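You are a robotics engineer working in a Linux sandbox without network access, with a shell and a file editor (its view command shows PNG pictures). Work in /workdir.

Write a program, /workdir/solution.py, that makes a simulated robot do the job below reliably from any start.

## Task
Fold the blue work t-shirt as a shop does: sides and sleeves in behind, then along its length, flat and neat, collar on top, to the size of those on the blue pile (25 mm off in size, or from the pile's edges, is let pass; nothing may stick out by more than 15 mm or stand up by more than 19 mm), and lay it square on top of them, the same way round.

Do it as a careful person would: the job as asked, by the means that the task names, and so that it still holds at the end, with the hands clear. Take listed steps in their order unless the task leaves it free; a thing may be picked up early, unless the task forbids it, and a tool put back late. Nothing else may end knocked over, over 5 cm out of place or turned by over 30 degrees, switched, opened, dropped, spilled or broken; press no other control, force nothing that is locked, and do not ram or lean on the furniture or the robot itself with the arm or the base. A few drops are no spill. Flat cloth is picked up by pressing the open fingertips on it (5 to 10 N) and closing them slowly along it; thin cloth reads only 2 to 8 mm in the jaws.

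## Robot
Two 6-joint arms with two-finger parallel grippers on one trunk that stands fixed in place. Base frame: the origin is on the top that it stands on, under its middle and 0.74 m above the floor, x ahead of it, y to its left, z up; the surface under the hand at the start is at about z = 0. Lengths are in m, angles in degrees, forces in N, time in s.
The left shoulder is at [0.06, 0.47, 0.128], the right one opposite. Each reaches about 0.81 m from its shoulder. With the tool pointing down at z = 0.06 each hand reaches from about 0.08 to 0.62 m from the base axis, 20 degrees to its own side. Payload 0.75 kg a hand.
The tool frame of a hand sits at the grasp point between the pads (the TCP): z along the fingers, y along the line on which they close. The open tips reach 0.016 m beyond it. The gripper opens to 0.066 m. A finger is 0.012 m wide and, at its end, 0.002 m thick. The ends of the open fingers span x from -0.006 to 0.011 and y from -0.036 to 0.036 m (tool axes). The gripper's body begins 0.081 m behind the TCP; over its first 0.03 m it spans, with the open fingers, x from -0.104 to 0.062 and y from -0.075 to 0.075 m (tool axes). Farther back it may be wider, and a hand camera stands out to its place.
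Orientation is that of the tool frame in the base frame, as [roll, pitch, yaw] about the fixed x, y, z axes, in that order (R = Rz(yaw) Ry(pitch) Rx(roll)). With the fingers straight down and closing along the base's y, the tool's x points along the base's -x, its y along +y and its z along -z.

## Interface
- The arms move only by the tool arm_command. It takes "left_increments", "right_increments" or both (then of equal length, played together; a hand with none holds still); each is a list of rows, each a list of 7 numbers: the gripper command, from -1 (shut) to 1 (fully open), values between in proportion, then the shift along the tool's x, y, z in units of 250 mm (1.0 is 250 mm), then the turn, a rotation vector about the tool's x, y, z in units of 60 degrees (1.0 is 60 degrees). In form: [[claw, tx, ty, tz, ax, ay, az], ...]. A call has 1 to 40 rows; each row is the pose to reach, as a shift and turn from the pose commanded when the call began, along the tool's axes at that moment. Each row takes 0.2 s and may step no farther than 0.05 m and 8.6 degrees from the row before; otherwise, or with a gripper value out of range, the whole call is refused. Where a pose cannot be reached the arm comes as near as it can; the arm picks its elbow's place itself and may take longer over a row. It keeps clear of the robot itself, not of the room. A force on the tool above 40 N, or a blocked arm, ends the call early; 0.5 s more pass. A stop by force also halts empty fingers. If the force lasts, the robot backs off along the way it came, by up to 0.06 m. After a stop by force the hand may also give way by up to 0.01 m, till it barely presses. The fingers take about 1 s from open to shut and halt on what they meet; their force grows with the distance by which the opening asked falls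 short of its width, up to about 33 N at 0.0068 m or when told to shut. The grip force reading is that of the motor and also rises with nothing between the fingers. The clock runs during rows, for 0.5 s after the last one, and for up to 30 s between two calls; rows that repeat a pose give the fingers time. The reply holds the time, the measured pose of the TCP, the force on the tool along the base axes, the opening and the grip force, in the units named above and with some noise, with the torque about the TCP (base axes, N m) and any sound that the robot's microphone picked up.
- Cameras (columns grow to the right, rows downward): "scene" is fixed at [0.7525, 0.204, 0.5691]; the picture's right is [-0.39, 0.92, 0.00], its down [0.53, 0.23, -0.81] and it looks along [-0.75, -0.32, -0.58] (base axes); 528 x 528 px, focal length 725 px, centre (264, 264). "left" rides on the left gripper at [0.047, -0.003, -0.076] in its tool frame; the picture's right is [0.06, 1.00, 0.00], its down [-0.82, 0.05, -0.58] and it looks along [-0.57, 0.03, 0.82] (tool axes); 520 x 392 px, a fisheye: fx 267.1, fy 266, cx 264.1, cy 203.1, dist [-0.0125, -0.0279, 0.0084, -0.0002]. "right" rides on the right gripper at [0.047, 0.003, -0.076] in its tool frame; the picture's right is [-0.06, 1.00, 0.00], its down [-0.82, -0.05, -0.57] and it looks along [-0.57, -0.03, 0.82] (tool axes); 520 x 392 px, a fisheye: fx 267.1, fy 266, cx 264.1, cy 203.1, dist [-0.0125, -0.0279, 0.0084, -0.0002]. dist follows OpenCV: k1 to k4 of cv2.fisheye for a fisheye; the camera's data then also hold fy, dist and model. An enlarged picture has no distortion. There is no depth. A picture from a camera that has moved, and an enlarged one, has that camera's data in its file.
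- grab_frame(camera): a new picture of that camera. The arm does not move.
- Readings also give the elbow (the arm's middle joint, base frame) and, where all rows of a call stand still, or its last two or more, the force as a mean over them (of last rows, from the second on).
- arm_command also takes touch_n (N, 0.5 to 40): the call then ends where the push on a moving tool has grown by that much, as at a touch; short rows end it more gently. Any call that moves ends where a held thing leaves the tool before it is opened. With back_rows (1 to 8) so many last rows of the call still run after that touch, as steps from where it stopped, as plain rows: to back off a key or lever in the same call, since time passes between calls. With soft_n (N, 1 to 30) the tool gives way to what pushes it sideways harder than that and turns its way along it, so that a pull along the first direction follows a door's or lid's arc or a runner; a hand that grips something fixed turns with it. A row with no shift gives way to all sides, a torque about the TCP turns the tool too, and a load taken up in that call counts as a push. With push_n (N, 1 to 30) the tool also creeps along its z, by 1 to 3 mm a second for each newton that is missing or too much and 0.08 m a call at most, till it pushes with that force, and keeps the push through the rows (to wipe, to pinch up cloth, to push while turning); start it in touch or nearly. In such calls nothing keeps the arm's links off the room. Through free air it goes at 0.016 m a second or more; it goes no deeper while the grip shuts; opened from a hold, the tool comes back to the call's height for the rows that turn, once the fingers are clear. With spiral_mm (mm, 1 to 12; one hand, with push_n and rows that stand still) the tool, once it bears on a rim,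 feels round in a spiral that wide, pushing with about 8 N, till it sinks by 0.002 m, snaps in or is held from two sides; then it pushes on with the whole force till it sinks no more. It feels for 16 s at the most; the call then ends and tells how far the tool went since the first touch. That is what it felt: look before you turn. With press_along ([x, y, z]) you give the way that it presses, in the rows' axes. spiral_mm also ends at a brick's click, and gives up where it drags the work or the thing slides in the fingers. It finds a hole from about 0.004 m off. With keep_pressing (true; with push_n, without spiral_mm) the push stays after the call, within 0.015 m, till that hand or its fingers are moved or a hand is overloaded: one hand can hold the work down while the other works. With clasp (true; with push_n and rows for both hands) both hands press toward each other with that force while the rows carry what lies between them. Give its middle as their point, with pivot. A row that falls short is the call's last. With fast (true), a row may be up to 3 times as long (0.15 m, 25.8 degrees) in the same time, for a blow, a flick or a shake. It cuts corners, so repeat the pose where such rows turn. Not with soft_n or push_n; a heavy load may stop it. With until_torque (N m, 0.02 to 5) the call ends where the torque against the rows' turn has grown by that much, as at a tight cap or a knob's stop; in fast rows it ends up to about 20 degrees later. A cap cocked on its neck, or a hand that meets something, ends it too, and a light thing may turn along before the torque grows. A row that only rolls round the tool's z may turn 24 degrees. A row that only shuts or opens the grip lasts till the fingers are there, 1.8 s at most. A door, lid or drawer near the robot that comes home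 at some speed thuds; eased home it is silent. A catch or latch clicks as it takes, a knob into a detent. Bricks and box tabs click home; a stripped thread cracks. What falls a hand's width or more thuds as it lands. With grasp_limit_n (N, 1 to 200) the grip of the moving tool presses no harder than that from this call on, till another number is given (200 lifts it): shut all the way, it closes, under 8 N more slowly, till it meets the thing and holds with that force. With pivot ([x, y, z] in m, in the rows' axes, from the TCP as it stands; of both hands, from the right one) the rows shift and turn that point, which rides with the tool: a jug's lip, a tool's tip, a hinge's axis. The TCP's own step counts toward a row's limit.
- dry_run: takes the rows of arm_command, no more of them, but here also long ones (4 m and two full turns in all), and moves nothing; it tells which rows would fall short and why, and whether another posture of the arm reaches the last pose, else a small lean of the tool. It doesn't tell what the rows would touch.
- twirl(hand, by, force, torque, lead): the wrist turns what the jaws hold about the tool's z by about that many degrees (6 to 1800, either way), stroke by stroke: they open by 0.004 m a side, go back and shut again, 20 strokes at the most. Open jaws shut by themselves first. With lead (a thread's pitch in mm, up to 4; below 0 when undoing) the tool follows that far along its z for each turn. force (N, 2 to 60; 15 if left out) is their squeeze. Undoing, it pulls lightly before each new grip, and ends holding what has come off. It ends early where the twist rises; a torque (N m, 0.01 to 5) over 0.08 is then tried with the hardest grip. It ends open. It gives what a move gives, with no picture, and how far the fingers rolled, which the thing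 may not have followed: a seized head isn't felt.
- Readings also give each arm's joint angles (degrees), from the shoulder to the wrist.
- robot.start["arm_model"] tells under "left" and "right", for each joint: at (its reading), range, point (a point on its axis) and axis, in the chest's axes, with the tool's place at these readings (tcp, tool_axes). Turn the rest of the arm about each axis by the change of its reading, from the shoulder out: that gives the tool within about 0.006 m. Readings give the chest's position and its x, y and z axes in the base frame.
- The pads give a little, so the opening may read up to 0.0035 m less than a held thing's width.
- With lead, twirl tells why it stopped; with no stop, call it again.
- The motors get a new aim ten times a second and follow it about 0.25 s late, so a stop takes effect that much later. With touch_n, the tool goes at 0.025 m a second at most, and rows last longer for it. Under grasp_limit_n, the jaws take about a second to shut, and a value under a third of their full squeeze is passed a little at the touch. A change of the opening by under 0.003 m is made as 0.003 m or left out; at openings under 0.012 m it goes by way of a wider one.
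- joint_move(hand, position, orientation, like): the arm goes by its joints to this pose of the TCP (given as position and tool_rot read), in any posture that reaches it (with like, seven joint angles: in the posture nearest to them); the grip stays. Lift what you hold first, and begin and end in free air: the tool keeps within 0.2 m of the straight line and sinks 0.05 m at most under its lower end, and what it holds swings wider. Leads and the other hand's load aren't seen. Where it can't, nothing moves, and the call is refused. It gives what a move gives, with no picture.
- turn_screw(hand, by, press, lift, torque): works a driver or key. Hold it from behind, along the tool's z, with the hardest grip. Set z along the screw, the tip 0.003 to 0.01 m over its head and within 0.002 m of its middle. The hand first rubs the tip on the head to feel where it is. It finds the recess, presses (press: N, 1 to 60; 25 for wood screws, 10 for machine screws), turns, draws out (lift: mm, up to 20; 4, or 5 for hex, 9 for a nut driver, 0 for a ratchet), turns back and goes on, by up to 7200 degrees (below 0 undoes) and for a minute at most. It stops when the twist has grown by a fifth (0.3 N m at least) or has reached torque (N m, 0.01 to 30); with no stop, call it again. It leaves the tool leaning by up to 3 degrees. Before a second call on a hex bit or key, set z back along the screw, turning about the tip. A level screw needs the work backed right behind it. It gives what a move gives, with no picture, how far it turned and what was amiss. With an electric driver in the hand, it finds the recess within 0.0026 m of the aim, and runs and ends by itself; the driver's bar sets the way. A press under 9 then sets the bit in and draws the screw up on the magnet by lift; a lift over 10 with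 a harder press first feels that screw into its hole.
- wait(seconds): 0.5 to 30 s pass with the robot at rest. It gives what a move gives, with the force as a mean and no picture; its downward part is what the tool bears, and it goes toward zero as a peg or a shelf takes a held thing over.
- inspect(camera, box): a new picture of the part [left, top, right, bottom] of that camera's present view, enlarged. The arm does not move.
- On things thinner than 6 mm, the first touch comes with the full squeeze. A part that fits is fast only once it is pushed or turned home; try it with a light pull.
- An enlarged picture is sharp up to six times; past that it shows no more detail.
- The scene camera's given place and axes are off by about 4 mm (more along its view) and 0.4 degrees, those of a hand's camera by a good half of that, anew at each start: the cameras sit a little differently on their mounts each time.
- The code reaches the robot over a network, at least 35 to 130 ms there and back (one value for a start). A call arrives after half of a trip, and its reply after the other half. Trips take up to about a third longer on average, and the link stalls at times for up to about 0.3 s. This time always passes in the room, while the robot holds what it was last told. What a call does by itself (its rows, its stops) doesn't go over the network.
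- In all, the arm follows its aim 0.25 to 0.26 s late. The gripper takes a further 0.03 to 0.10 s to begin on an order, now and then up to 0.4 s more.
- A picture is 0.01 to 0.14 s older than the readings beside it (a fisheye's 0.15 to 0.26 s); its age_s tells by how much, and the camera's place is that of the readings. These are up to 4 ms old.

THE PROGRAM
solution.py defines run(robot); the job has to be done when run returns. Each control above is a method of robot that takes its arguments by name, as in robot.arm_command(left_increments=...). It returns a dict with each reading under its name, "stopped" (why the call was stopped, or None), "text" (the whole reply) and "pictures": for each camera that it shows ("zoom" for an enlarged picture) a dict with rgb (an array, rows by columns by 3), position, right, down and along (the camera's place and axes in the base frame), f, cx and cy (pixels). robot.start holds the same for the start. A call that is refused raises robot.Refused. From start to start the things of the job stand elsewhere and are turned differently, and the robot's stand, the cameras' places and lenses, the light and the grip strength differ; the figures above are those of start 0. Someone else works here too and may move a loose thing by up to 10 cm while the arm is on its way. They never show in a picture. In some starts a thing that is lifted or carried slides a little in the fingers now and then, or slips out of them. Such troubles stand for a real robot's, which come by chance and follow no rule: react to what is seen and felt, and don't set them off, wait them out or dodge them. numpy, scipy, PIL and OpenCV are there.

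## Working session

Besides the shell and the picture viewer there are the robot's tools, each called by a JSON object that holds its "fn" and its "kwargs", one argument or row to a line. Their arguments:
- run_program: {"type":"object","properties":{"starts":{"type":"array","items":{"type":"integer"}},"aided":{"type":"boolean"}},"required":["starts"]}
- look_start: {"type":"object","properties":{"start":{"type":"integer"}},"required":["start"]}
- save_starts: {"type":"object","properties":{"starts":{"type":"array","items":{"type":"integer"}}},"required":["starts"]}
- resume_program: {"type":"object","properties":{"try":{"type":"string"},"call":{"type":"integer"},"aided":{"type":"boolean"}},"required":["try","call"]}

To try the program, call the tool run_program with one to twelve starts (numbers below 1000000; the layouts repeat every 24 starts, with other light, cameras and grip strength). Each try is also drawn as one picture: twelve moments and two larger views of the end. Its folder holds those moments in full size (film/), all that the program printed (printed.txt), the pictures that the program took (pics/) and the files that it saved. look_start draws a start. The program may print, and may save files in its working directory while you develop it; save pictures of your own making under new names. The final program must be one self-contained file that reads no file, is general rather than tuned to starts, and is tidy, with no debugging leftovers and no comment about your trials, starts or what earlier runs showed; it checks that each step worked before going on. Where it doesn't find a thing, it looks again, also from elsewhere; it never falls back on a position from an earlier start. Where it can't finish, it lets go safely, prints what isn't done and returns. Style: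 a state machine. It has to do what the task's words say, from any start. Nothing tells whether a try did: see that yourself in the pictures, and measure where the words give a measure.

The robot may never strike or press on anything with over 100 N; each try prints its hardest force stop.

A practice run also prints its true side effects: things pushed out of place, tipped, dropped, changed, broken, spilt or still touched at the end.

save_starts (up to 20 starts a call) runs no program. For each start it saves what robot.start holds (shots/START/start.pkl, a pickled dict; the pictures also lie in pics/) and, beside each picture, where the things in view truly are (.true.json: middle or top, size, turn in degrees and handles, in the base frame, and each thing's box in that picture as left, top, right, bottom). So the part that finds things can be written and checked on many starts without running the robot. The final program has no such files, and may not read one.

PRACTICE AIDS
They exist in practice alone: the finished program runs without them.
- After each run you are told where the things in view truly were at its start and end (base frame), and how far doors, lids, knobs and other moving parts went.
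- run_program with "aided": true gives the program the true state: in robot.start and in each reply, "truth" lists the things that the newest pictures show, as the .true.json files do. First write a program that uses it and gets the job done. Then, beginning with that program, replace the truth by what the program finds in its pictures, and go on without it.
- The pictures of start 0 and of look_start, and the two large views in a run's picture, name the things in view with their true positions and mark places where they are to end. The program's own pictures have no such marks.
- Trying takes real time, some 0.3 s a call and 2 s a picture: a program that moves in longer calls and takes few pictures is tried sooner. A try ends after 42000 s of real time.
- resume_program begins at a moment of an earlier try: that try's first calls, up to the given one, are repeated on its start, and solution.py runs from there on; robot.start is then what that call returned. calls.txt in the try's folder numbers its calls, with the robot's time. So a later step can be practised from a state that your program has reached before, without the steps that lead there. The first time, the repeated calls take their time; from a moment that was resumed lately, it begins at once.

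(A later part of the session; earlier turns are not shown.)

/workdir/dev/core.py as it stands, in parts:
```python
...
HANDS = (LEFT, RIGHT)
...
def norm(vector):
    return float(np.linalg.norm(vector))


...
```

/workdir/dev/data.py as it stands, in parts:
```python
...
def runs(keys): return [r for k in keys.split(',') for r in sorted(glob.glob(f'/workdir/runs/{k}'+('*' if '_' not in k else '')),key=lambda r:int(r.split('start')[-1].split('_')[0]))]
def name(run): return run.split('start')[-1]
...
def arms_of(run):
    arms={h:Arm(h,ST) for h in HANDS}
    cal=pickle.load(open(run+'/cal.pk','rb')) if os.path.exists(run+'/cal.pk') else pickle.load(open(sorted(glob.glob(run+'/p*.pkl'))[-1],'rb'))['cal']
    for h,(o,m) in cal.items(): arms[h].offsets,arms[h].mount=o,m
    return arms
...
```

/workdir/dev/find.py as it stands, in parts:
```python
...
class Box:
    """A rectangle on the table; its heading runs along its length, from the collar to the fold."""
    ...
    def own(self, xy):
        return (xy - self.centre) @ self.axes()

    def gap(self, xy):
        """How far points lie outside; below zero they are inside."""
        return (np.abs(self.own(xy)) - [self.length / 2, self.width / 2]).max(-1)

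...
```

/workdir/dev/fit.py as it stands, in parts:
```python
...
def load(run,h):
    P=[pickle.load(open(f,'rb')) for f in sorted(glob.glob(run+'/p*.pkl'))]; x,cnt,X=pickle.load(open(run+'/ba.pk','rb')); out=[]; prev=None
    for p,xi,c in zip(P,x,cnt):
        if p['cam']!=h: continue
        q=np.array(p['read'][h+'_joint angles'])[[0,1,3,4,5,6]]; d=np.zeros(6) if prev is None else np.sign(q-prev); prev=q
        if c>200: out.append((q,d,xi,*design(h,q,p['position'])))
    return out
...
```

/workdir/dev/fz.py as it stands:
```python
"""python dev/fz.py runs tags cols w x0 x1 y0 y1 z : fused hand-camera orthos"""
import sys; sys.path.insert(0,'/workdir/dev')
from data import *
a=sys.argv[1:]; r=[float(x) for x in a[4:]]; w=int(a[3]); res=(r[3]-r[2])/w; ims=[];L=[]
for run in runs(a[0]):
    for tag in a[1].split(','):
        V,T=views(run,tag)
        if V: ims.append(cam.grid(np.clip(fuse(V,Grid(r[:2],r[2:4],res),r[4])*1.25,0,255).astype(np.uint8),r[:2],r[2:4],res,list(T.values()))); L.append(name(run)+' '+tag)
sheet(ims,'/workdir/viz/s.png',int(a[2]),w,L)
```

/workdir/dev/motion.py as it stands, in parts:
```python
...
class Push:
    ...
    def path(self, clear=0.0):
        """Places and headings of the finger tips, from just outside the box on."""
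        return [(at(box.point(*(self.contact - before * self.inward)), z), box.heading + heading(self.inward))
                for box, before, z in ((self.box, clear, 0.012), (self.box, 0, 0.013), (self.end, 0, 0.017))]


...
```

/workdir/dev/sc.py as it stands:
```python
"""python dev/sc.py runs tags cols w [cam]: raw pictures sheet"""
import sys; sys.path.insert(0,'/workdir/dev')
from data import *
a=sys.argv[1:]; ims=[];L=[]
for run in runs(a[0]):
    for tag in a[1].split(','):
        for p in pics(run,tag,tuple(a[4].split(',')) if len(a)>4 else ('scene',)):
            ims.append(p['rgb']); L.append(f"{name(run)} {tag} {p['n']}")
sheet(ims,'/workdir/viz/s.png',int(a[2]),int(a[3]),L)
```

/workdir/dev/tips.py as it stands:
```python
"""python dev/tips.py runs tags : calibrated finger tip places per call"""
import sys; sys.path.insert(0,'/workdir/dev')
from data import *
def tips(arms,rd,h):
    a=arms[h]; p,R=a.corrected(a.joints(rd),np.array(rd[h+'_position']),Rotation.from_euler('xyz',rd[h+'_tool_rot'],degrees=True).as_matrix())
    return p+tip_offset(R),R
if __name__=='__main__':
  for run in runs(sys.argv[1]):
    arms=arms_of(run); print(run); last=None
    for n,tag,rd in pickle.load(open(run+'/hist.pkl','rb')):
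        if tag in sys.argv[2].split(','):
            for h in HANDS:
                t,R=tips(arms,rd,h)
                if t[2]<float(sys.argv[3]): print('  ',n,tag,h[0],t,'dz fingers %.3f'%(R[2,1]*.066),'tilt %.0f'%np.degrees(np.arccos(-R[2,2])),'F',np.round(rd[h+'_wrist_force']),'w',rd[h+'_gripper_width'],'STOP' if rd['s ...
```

View /workdir/viz/s.png

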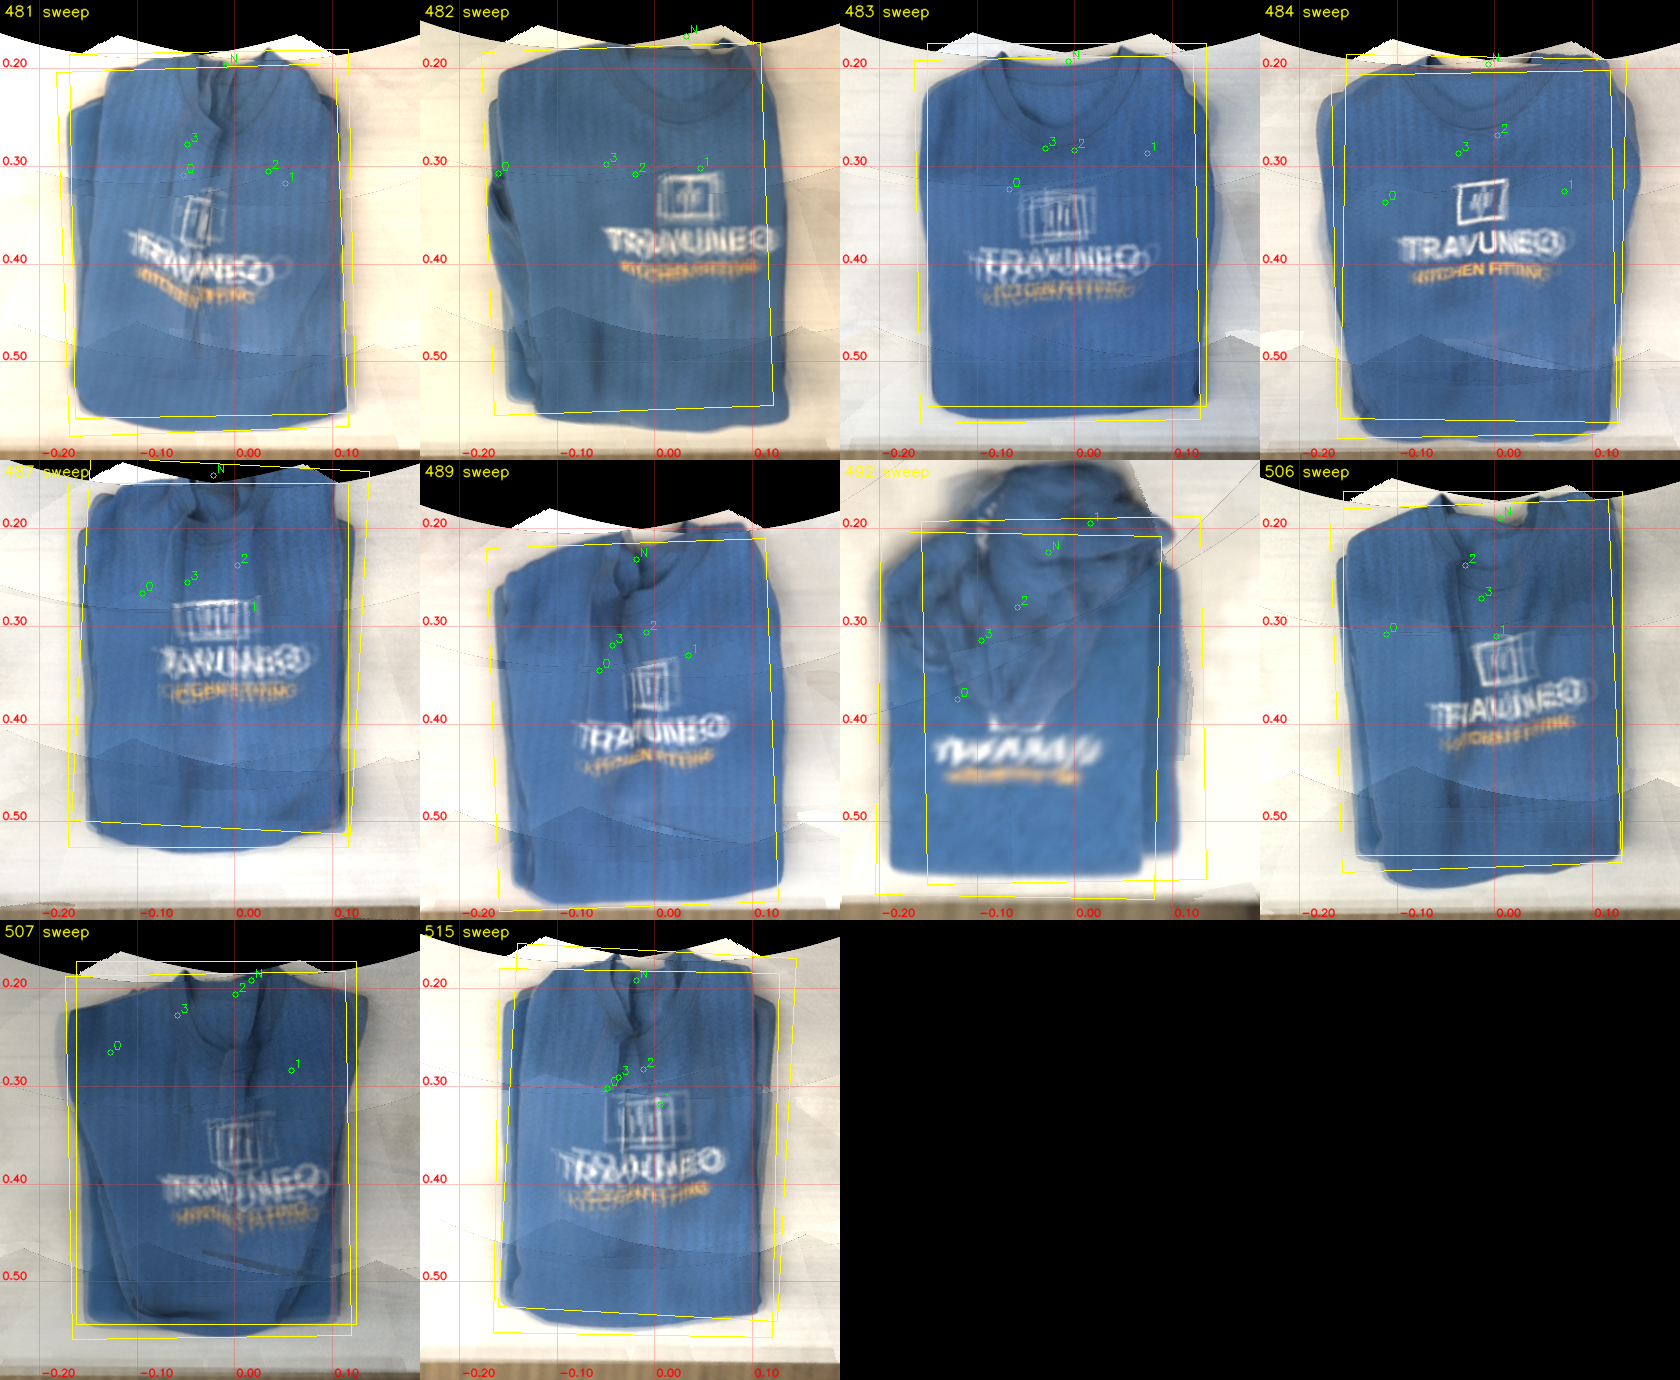

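View /workdir/runs/026_start483/film.png

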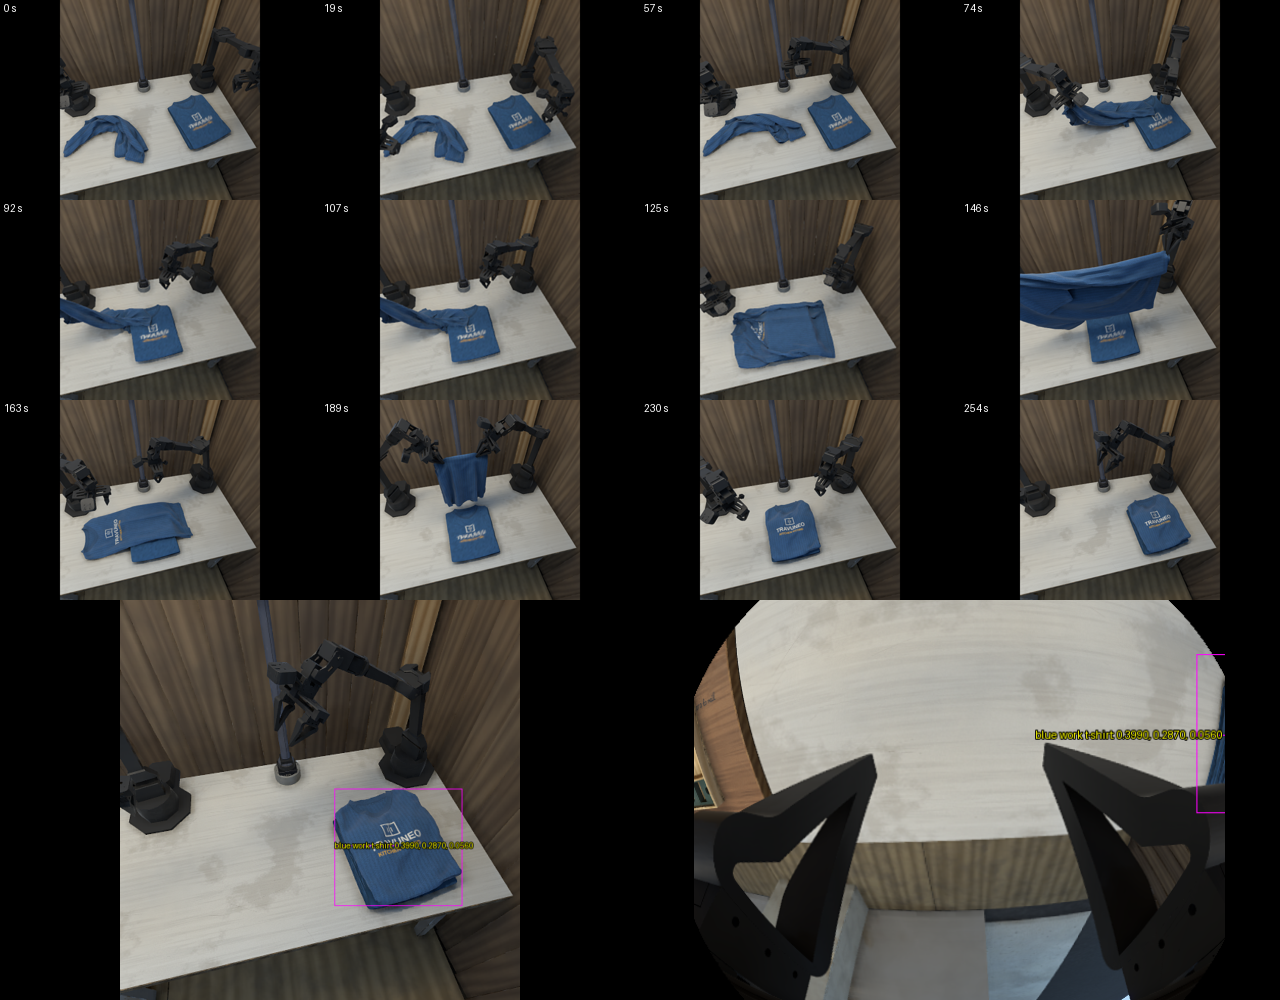

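```bash
cd /workdir && ls runs | tr '\n' ' '; echo; for r in runs/024_* runs/025_* runs/021* runs/022* runs/023*; do echo "== $r"; grep -E "\] (strip|hang3|foldandlay)" $r/log.txt 2>/dev/null | grep -E "w0\.00" | cut -c1-170 | head -3; done; for r in runs/026_*; do echo "== $r $(grep -E '## side' $r/log.txt)"; grep -E "\] side" $r/log.txt | grep -E "w0\.00" | sed -E 's/.*L\[.*w(0\.[0-9]+) R.*w(0\.[0-9]+)/\1 \2/' | tr '\n' '|'; grep "truth foldsides" $r/log.txt | cut -c1-160; done
```

```text
004_start0 005_start11 006_start11 007_start11 008_start11 009_start11 009_start35 009_start59 012_start11 012_start146 012_start147 012_start155 012_start171 012_start179 012_start218 012_start219 012_start227 012_start299 012_start50 012_start74 015_start112 015_start136 015_start171 015_start179 015_start218 015_start43 015_start58 015_start64 016_start171 016_start179 016_start218 016_start74 017_start0 017_start1 017_start10 017_start11 017_start2 017_start3 017_start4 017_start5 017_start6 017_start7 017_start8 017_start9 018_start12 018_start13 018_start14 018_start17 018_start19 018_start21 018_start22 018_start23 019_start171 020_start171 021_start171 022_start171 023_start171 024_start179 024_start24 024_start25 024_start28 024_start29 024_start31 024_start38 024_start41 024_start43 024_start46 024_start47 024_start74 025_start171 025_start179 025_start218 025_start5 025_start58 026_start481 026_start482 026_start483 026_start484 026_start487 026_start489 026_start490 026_start491 026_start492 026_start506 026_start507 026_start515 
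== runs/024_start179
== runs/024_start24
== runs/024_start25
== runs/024_start28
== runs/024_start29
[172 t=237.6 real=3769] strip L[ 0.236 -0.054  0.021] F[-2  7  8] w0.0071 R[ 0.432 -0.053  0.019] F[ 6  6 13] w0.0065 
[173 t=239.7 real=3845] strip L[ 0.204 -0.011  0.269] F[ 2 -2 -5] w0.0068 R[ 0.414 -0.042  0.244] F[ 0  0 -4] w0.0048 
[174 t=244.5 real=3990] strip L[0.142 0.347 0.46 ] F[ 0 -4  4] w0.0065 R[0.165 0.126 0.418] F[ -2 -12 -10] w0.0044 
== runs/024_start31
[174 t=239.6 real=4142] strip L[ 0.247 -0.068  0.021] F[-1  3 11] w0.0055 R[ 0.442 -0.073  0.021] F[-2 -1 10] w0.0068 
[175 t=241.8 real=4223] strip L[ 0.231 -0.03   0.25 ] F[ 1 -3 -3] w0.0053 R[ 0.422 -0.07   0.247] F[ 0  1 -6] w0.0062 
[176 t=246.4 real=4354] strip L[0.19  0.286 0.439] F[ 3 -4  8] w0.0052 R[0.177 0.088 0.423] F[ -3 -12 -11] w0.0061 
== runs/024_start38
[235 t=330.9 real=5186] strip L[ 0.247 -0.093  0.023] F[-2 12  7] w0.0048 R[ 0.44  -0.09   0.017] F[-4 -5 10] w0.0045 
[236 t=333.2 real=5235] strip L[ 0.229 -0.054  0.248] F[ 1 -1 -4] w0.0045 R[ 0.423 -0.079  0.245] F[ 5  6 -1] w0.0038 
[237 t=337.7 real=5310] strip L[0.191 0.28  0.436] F[-2  2 -7] w0.0042 R[0.17  0.079 0.416] F[ 3 13  8] w0.0038 stopped in row 20 (left hand): the arm was blocked (upper 
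== runs/024_start41
[179 t=267.6 real=4519] strip L[ 0.26  -0.075  0.024] F[-1  3  9] w0.0064 R[ 0.442 -0.059  0.021] F[ 2  2 14] w0.0074 
[180 t=269.8 real=4590] strip L[ 0.243 -0.033  0.252] F[ 1  1 -5] w0.0064 R[ 0.422 -0.05   0.246] F[6 8 1] w0.0067 
[181 t=274.4 real=4716] strip L[0.196 0.279 0.44 ] F[ 2 -5  6] w0.0054 R[0.18  0.097 0.432] F[ -3 -10  -8] w0.0064 
== runs/024_start43
== runs/024_start46
[157 t=226.3 real=4102] strip L[ 0.23  -0.09   0.022] F[-1  6  9] w0.0038 R[ 0.431 -0.068  0.018] F[-6 -6  6] w0.0041 
[158 t=228.5 real=4175] strip L[ 0.216 -0.049  0.251] F[ 1 -2 -5] w0.0036 R[ 0.414 -0.059  0.25 ] F[ 1  2 -5] w0.0038 
[159 t=233.3 real=4295] strip L[0.191 0.333 0.445] F[ 2 -4  4] w0.0036 R[0.167 0.129 0.428] F[ -2 -12  -9] w0.0038 
== runs/024_start47
== runs/024_start74
[170 t=243.6 real=3794] strip L[ 0.243 -0.081  0.028] F[ 0 -8 11] w0.0066 R[ 0.429 -0.076  0.023] F[-1  0 12] w0.0068 
[171 t=245.8 real=3884] strip L[ 0.23  -0.038  0.249] F[ 1 -3 -4] w0.0062 R[ 0.41  -0.07   0.248] F[-1  0 -5] w0.0064 
[172 t=250.4 real=4028] strip L[0.183 0.265 0.442] F[ 2 -4  4] w0.0054 R[0.183 0.063 0.422] F[ -3 -12 -11] w0.0062 
== runs/025_start171
[116 t=175.1 real=1908] strip L[ 0.264 -0.069  0.066] F[  2 -11   7] w0.0035 R[ 0.417 -0.066  0.059] F[0 1 8] w0.0040 
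[117 t=180.3 real=1994] strip L[0.232 0.061 0.425] F[ -6   9 -12] w0.0032 R[ 0.226 -0.094  0.421] F[ 5 12  9] w0.0035 
[119 t=185.2 real=2075] hang3 L[0.527 0.051 0.064] F[-15  10   2] w0.0035 R[ 0.522 -0.107  0.066] F[-13  -7   5] w0.0037 
== runs/025_start179
[107 t=155.6 real=1774] strip L[ 0.266 -0.085  0.066] F[-2 12  8] w0.0067 R[ 0.421 -0.061  0.062] F[10 10  9] w0.0067 
[108 t=160.8 real=1876] strip L[0.235 0.059 0.43 ] F[ -6  10 -13] w0.0062 R[ 0.222 -0.081  0.429] F[-2 -5 -9] w0.0050 
[110 t=165.7 real=1968] hang3 L[0.531 0.053 0.066] F[-16  10   3] w0.0067 R[ 0.53  -0.087  0.072] F[-12  -7   5] w0.0055 
== runs/025_start218
[114 t=169.6 real=1669] strip L[ 0.25  -0.092  0.067] F[ 0 -9 12] w0.0042 R[ 0.414 -0.089  0.068] F[ 0  0 12] w0.0082 
[115 t=174.9 real=1768] strip L[0.214 0.066 0.427] F[ -5   9 -10] w0.0040 R[ 0.205 -0.106  0.42 ] F[2 2 0] w0.0066 
[117 t=180.0 real=1868] hang3 L[0.506 0.057 0.064] F[-12   8   3] w0.0042 R[ 0.502 -0.106  0.072] F[-13  -8   6] w0.0070 
== runs/025_start5
[117 t=175.7 real=1979] strip L[ 0.255 -0.063  0.06 ] F[-1 -6 13] w0.0070 R[ 0.43  -0.068  0.061] F[-11 -10   5] w0.0076 
[118 t=181.2 real=2074] strip L[0.238 0.073 0.426] F[ -7   8 -12] w0.0062 R[ 0.227 -0.112  0.424] F[ 1 -1 -6] w0.0062 
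[120 t=186.1 real=2167] hang3 L[0.529 0.05  0.065] F[-16  10   5] w0.0064 R[ 0.523 -0.127  0.066] F[-14  -8   4] w0.0073 
== runs/025_start58
[111 t=159.0 real=1668] strip L[ 0.256 -0.069  0.059] F[ 0 -2  7] w0.0068 R[ 0.423 -0.068  0.059] F[ -8 -10  10] w0.0039 
[112 t=164.2 real=1763] strip L[0.236 0.061 0.426] F[ -6  10 -13] w0.0060 R[ 0.239 -0.109  0.42 ] F[4 8 6] w0.0036 
[114 t=168.8 real=1849] hang3 L[0.529 0.065 0.064] F[-16  10   4] w0.0062 R[ 0.535 -0.103  0.061] F[-16 -11   0] w0.0039 
== runs/021_start171
[35 t=88.1 real=477] hang3 L[0.324 0.008 0.198] F[ 0 -4  3] w0.0053 R[ 0.329 -0.164  0.196] F[-6 -6 -5] w0.0055 
== runs/022_start171
== runs/023_start171
== runs/026_start481 ## side [ 0.418 -0.359] [0.491 0.177]
0.0076 0.0036 |0.0038 0.0032 |   truth foldsides own [[0.536, 0.188, 0.005], [0.235, 0.217, 0.031], [0.237, -0.279, 0.001], [0.475, -0.317, 0.001]] N [0.284, -0.382, 0.002] open 0.65 top 0.0
== runs/026_start482 ## side [ 0.411 -0.341] [0.485 0.202]
0.0072 0.0051 |0.0034 0.0025 |   truth foldsides own [[0.557, 0.232, 0.002], [0.254, 0.213, 0.011], [0.218, -0.253, 0.001], [0.468, -0.306, 0.001]] N [0.281, -0.389, 0.002] open 0.68 top 0.0
== runs/026_start483 ## side [ 0.384 -0.344] [0.521 0.202]
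0.0042 0.0081 |0.0024 0.0035 |   truth foldsides own [[0.57, 0.205, 0.005], [0.241, 0.248, 0.014], [0.22, -0.27, 0.001], [0.468, -0.303, 0.001]] N [0.259, -0.355, 0.011] open 0.64 top 0.071 
== runs/026_start484 ## side [ 0.394 -0.355] [0.509 0.199]
0.0078 0.0051 |0.0034 0.0044 |   truth foldsides own [[0.543, 0.205, 0.002], [0.183, 0.239, 0.015], [0.23, -0.274, 0.001], [0.469, -0.322, 0.001]] N [0.288, -0.375, 0.005] open 0.66 top 0.06
== runs/026_start487 ## side [ 0.388 -0.341] [0.45  0.219]
0.0076 0.0030 |0.0032 0.0028 |   truth foldsides own [[0.511, 0.235, 0.005], [0.282, 0.222, 0.018], [0.231, -0.271, 0.001], [0.491, -0.286, 0.001]] N [0.251, -0.38, 0.001] open 0.61 top 0.07
== runs/026_start489 ## side [ 0.4   -0.368] [0.503 0.195]
0.0056 0.0022 |0.0024 0.0022 |   truth foldsides own [[0.544, 0.2, 0.002], [0.19, 0.228, 0.011], [0.239, -0.286, 0.001], [0.487, -0.339, 0.001]] N [0.26, -0.381, 0.002] open 0.63 top 0.069 c
== runs/026_start490 ## side [ 0.29  -0.369] [0.526 0.189]
0.0031 0.0055 |0.0027 0.0035 |   truth foldsides own [[0.543, 0.193, 0.004], [0.215, 0.219, 0.014], [0.225, -0.285, 0.001], [0.475, -0.315, 0.001]] N [0.286, -0.382, 0.015] open 0.65 top 0.0
== runs/026_start491 ## side [ 0.283 -0.363] [0.493 0.206]
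0.0031 0.0051 |0.0031 0.0031 |   truth foldsides own [[0.539, 0.216, 0.002], [0.218, 0.246, 0.016], [0.253, -0.267, 0.001], [0.48, -0.314, 0.001]] N [0.299, -0.375, 0.002] open 0.63 top 0.06
== runs/026_start492 ## side [ 0.405 -0.339] [0.499 0.211]
0.0034 0.0070 |0.0034 0.0034 |   truth foldsides own [[0.573, 0.227, 0.002], [0.229, 0.228, 0.029], [0.249, -0.265, 0.001], [0.473, -0.306, 0.001]] N [0.27, -0.377, 0.002] open 0.68 top 0.05
== runs/026_start506 ## side [ 0.388 -0.339] [0.483 0.223]
0.0054 0.0032 |0.0047 0.0032 |   truth foldsides own [[0.556, 0.25, 0.002], [0.263, 0.184, 0.013], [0.255, -0.238, 0.001], [0.475, -0.295, 0.001]] N [0.288, -0.359, 0.016] open 0.68 top 0.06
== runs/026_start507 ## side [ 0.391 -0.348] [0.508 0.204]
0.0044 0.0036 |0.0044 0.0032 |   truth foldsides own [[0.582, 0.225, 0.012], [0.22, 0.209, 0.012], [0.219, -0.277, 0.001], [0.482, -0.306, 0.001]] N [0.294, -0.391, 0.002] open 0.68 top 0.05
== runs/026_start515 ## side [ 0.409 -0.357] [0.465 0.214]
0.0065 0.0050 |0.0040 0.0043 |   truth foldsides own [[0.542, 0.253, 0.002], [0.281, 0.231, 0.007], [0.258, -0.256, 0.001], [0.487, -0.279, 0.001]] N [0.282, -0.375, 0.002] open 0.63 top 0.0
```

```bash
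cd /workdir && python dev/fz.py 026 up 3 600 .12 .66 -.5 .36 .004
```

```text
(no output)
```

View /workdir/viz/s.png

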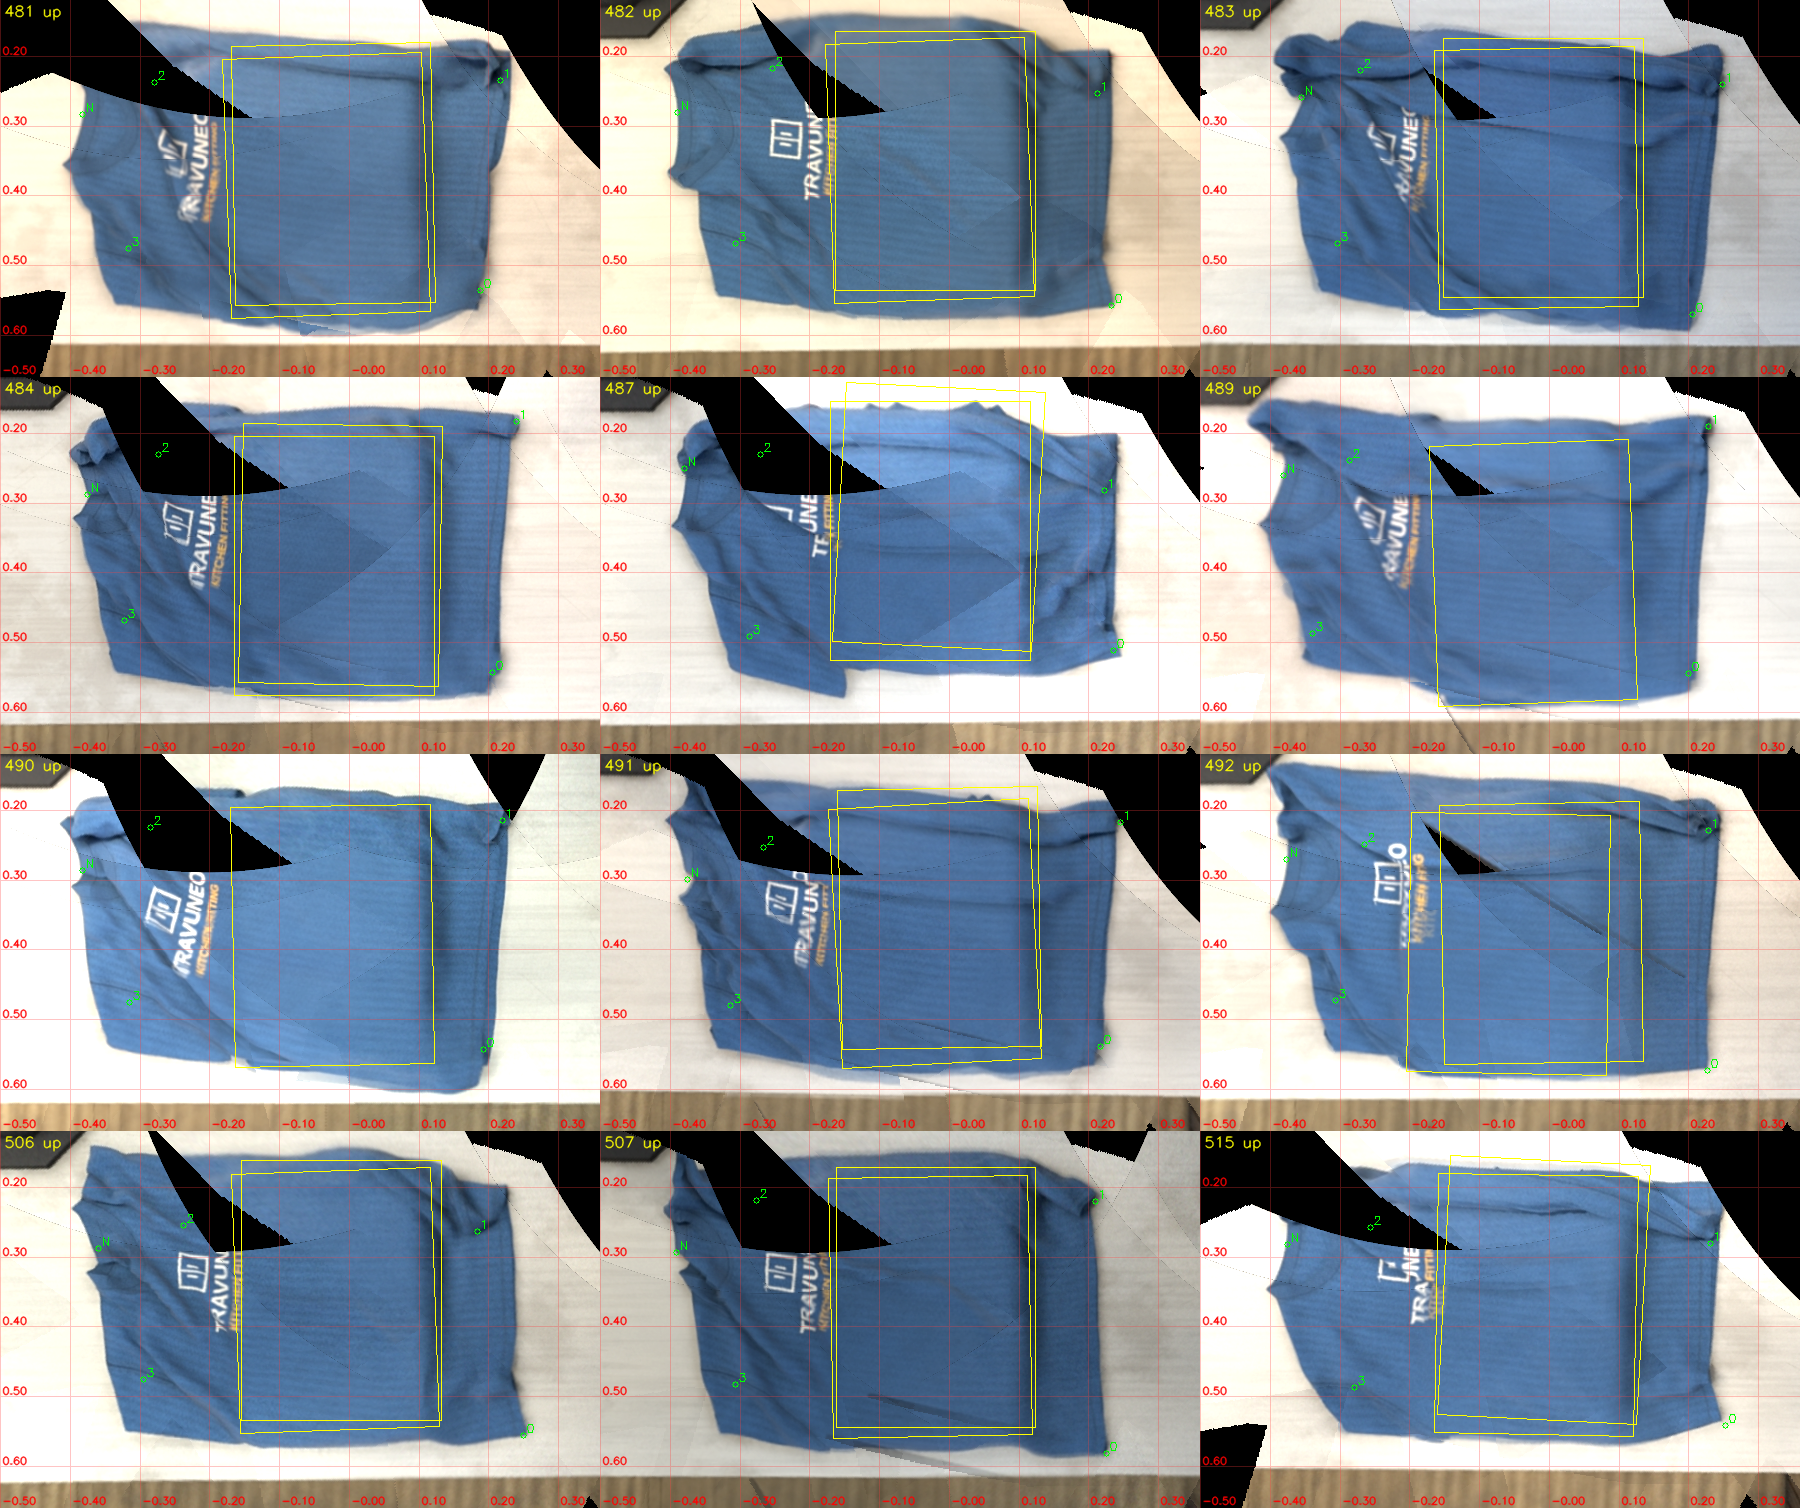

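```bash
cd /workdir && cat > dev/slabs.py <<'E'
"""python dev/slabs.py runs: top slab pose and the lower slab's offset in its frame"""
import sys,re; sys.path.insert(0,'/workdir/dev')
from data import *
for run in runs(sys.argv[1]):
    out=[];last=None;tag=''
    for l in open(run+'/log.txt'):
        if l.startswith('   truth'): tag=l.split()[1]
        if l.startswith('   slabs'):
            s=eval('['+l[9:].replace(') (','),(')+']')
            if len(s)<2 or s==last: continue
            last=s; B=Box(s[0][0][:2],s[0][1]-90,1,1); o=B.own(np.array(s[1][0][:2]))*1e3
            out.append('%s(%d,%d,%d|%d,%d,%d)'%(tag[0],*(B.centre*1e3),B.heading,*o,s[1][1]-s[0][1]))
    print(name(run),*out)
E
python dev/slabs.py 026; python dev/sc.py 026_start483,026_start506,026_start507,026_start515 up,hang2,hang3,patted 4 440
```

```text
481 p(370,449,-1|-16,-2,-3) p(374,156,2|-16,6,-2) p(389,-12,2|-14,9,-1) s(385,-33,2|-15,10,-1) p(400,261,-3|-17,1,0) p(399,343,-2|-17,-3,1) e(384,452,-2|-16,-2,0)
482 p(347,247,12|-15,-10,-2) s(364,-28,2|-13,8,-2) p(366,242,3|-13,-7,0) e(364,236,1|-13,-4,1)
483 p(358,295,13|-14,-8,-3) p(376,0,1|-13,9,-1) s(375,-18,1|-14,10,-1) e(389,271,5|-14,-11,0)
484 p(386,565,6|-15,-10,-3) p(394,269,0|-16,10,-1) s(390,-21,0|-16,9,-1) l(390,-21,1|-15,9,-2) p(401,267,4|-14,-5,0) p(396,334,4|-14,-5,0) e(388,558,3|-14,-6,0)
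487 p(292,234,-9|-15,-2,-2) p(311,112,-10|-17,6,-2) s(340,-27,0|-20,12,-3) p(352,224,-11|-18,0,-1) p(348,202,-5|-19,5,-1) p(350,249,-5|-19,5,-1) p(337,221,-7|-19,9,-1) p(334,250,-8|-16,5,0) p(323,223,-9|-16,6,0)
489 p(376,541,2|-16,-5,-2) p(394,251,2|-17,6,-1) s(400,-23,2|-16,5,0) l(401,-23,2|-17,5,0) p(406,265,1|-17,1,0) e(394,531,-1|-15,-16,2)
490 p(379,450,1|-17,-5,-2) p(378,160,0|-15,8,0) s(380,-24,1|-14,7,-1) f(380,-23,1|-14,6,-1) f(375,-39,-5|-17,12,0)
491 p(368,313,-19|-10,-13,-2) p(376,25,15|-19,8,-2) s(376,-20,3|-20,7,-2) f(377,-20,3|-21,7,-2)
492 p(388,527,-3|-16,0,-3) p(388,235,2|-16,7,-2) p(395,-12,1|-15,47,1) p(395,-31,0|-17,46,2) s(392,-57,-1|-15,46,1) f(391,-58,-1|-15,46,2)
506 p(347,246,12|-15,-9,-2) s(362,-20,2|-13,9,-2) f(361,-20,2|-12,9,-2) f(361,-20,2|-12,8,-2) e(366,241,5|-13,-7,-1)
507 p(358,295,13|-14,-8,-3) p(378,0,3|-12,5,-1) s(371,-27,1|-12,8,-1) p(385,266,5|-14,-8,-1) e(382,286,5|-14,-8,0)
515 p(368,313,-19|-10,-13,-2) p(370,22,9|-20,0,-2) s(368,-19,-1|-21,10,-2) e(380,277,-8|-20,6,-2)
```

View /workdir/viz/s.png

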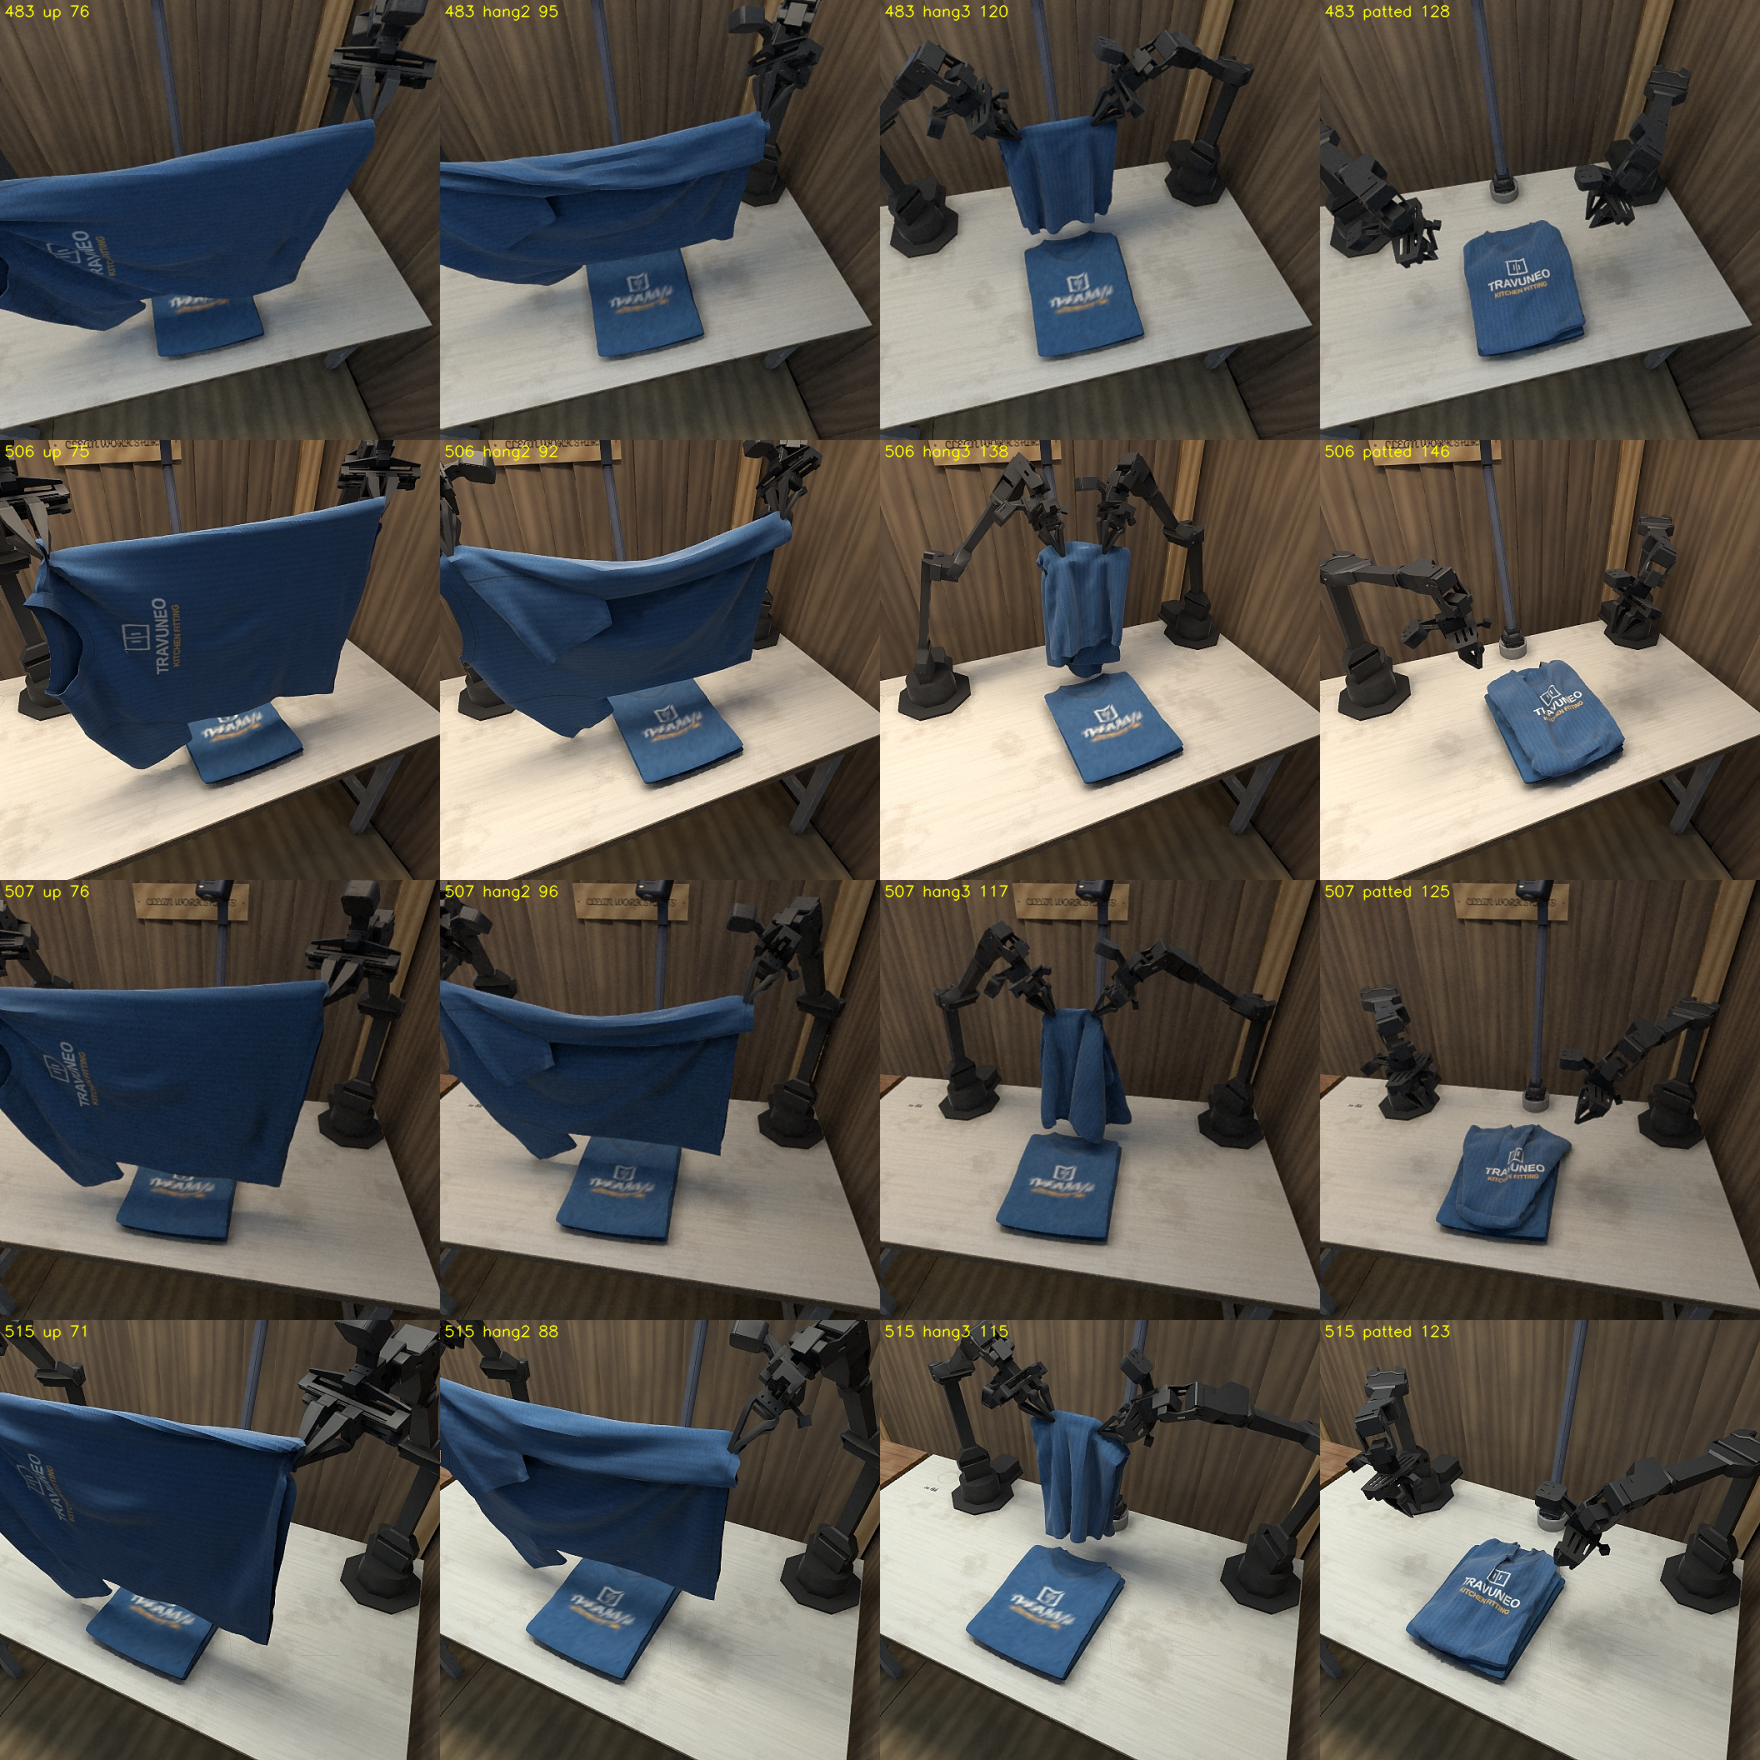

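```bash
cd /workdir && cat > dev/gap.py <<'E'
"""python dev/gap.py runs: distance of the tips while both hold in the last fold; tip heights at push ends"""
import sys; sys.path.insert(0,'/workdir/dev')
from tips import *
for run in runs(sys.argv[1]):
    arms=arms_of(run); out=[]; pz=[]
    for n,tag,rd in pickle.load(open(run+'/hist.pkl','rb')):
        T=[tips(arms,rd,h)[0] for h in HANDS]
        if tag in('strip','hang3','ridge','regrip','sweepin') and all(rd[h+'_gripper_width']<.012 for h in HANDS): out.append('%d(z%d,%d)'%(norm(T[0]-T[1])*1e3,T[0][2]*1e3,T[1][2]*1e3))
        if tag=='push':
            for h,t in zip(HANDS,T):
                if t[2]<.027: pz.append('%s%d/%d'%(h[0],t[2]*1e3,abs(tips(arms,rd,h)[1][2,1])*33))
    print(name(run),*out[-4:],'| push',*pz)
E
python dev/gap.py 026,025
```

```text
481 125(z42,41) 125(z42,41) 123(z429,422) 121(z50,45) | push l12/0 l17/0 l12/0 r11/0 l12/0 l9/0
482 145(z41,40) 150(z42,41) 140(z418,421) 146(z49,45) | push l8/0 r13/0 l13/0
483 162(z39,40) 160(z39,40) 159(z425,421) 160(z46,47) | push l10/0 l13/0 r12/0
484 155(z42,41) 168(z43,43) 167(z425,432) 163(z50,50) | push l12/0 l8/0 r9/0 l9/0 l11/0
487 115(z42,38) 125(z42,38) 124(z422,424) 123(z47,45) | push l12/0 l16/0 r10/0 l12/0 r7/0 l11/0 r8/0 l12/0 r11/0
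489 155(z44,42) 155(z427,427) 149(z51,49) | push l15/0 l11/0 r9/0 l19/0
490 176(z43,40) 175(z43,39) 179(z43,37) 173(z42,36) | push l17/0 l13/0
491 160(z41,38) 158(z41,37) 161(z41,38) 160(z41,37) | push l9/0 l10/0
492 121(z42,42) 133(z42,42) 132(z428,422) 128(z402,399) | push l14/0 l19/0 l19/0 l17/0
506 114(z41,38) 117(z41,39) 110(z420,427) 114(z49,48) | push l13/0 r11/0
507 102(z43,44) 98(z424,420) 97(z47,45) | push l12/0 l11/0 r10/0 r11/0
515 112(z43,38) 110(z42,37) 109(z426,422) 103(z49,47) | push l13/0 l9/0 r6/0
5 173(z44,44) 176(z411,411) 169(z51,51) | push l8/0 l8/0 l4/0 r2/0 r1/0 l12/0 l22/1
58 168(z41,44) 165(z411,406) 165(z49,46) | push l6/0 l1/0 r2/0 l13/0
171 154(z44,40) 148(z409,401) 155(z48,46) | push l4/0 l3/0 r0/0 r5/0 l4/0 r3/0 r6/0 l5/0
179 152(z41,42) 150(z410,405) 150(z47,47) | push l5/0 l2/0 r1/0 l0/0
218 160(z41,41) 159(z409,405) 161(z48,48) | push l4/0 r0/0 r2/0 l3/0 r1/0 l3/0 l0/0 l4/0 r1/0
```

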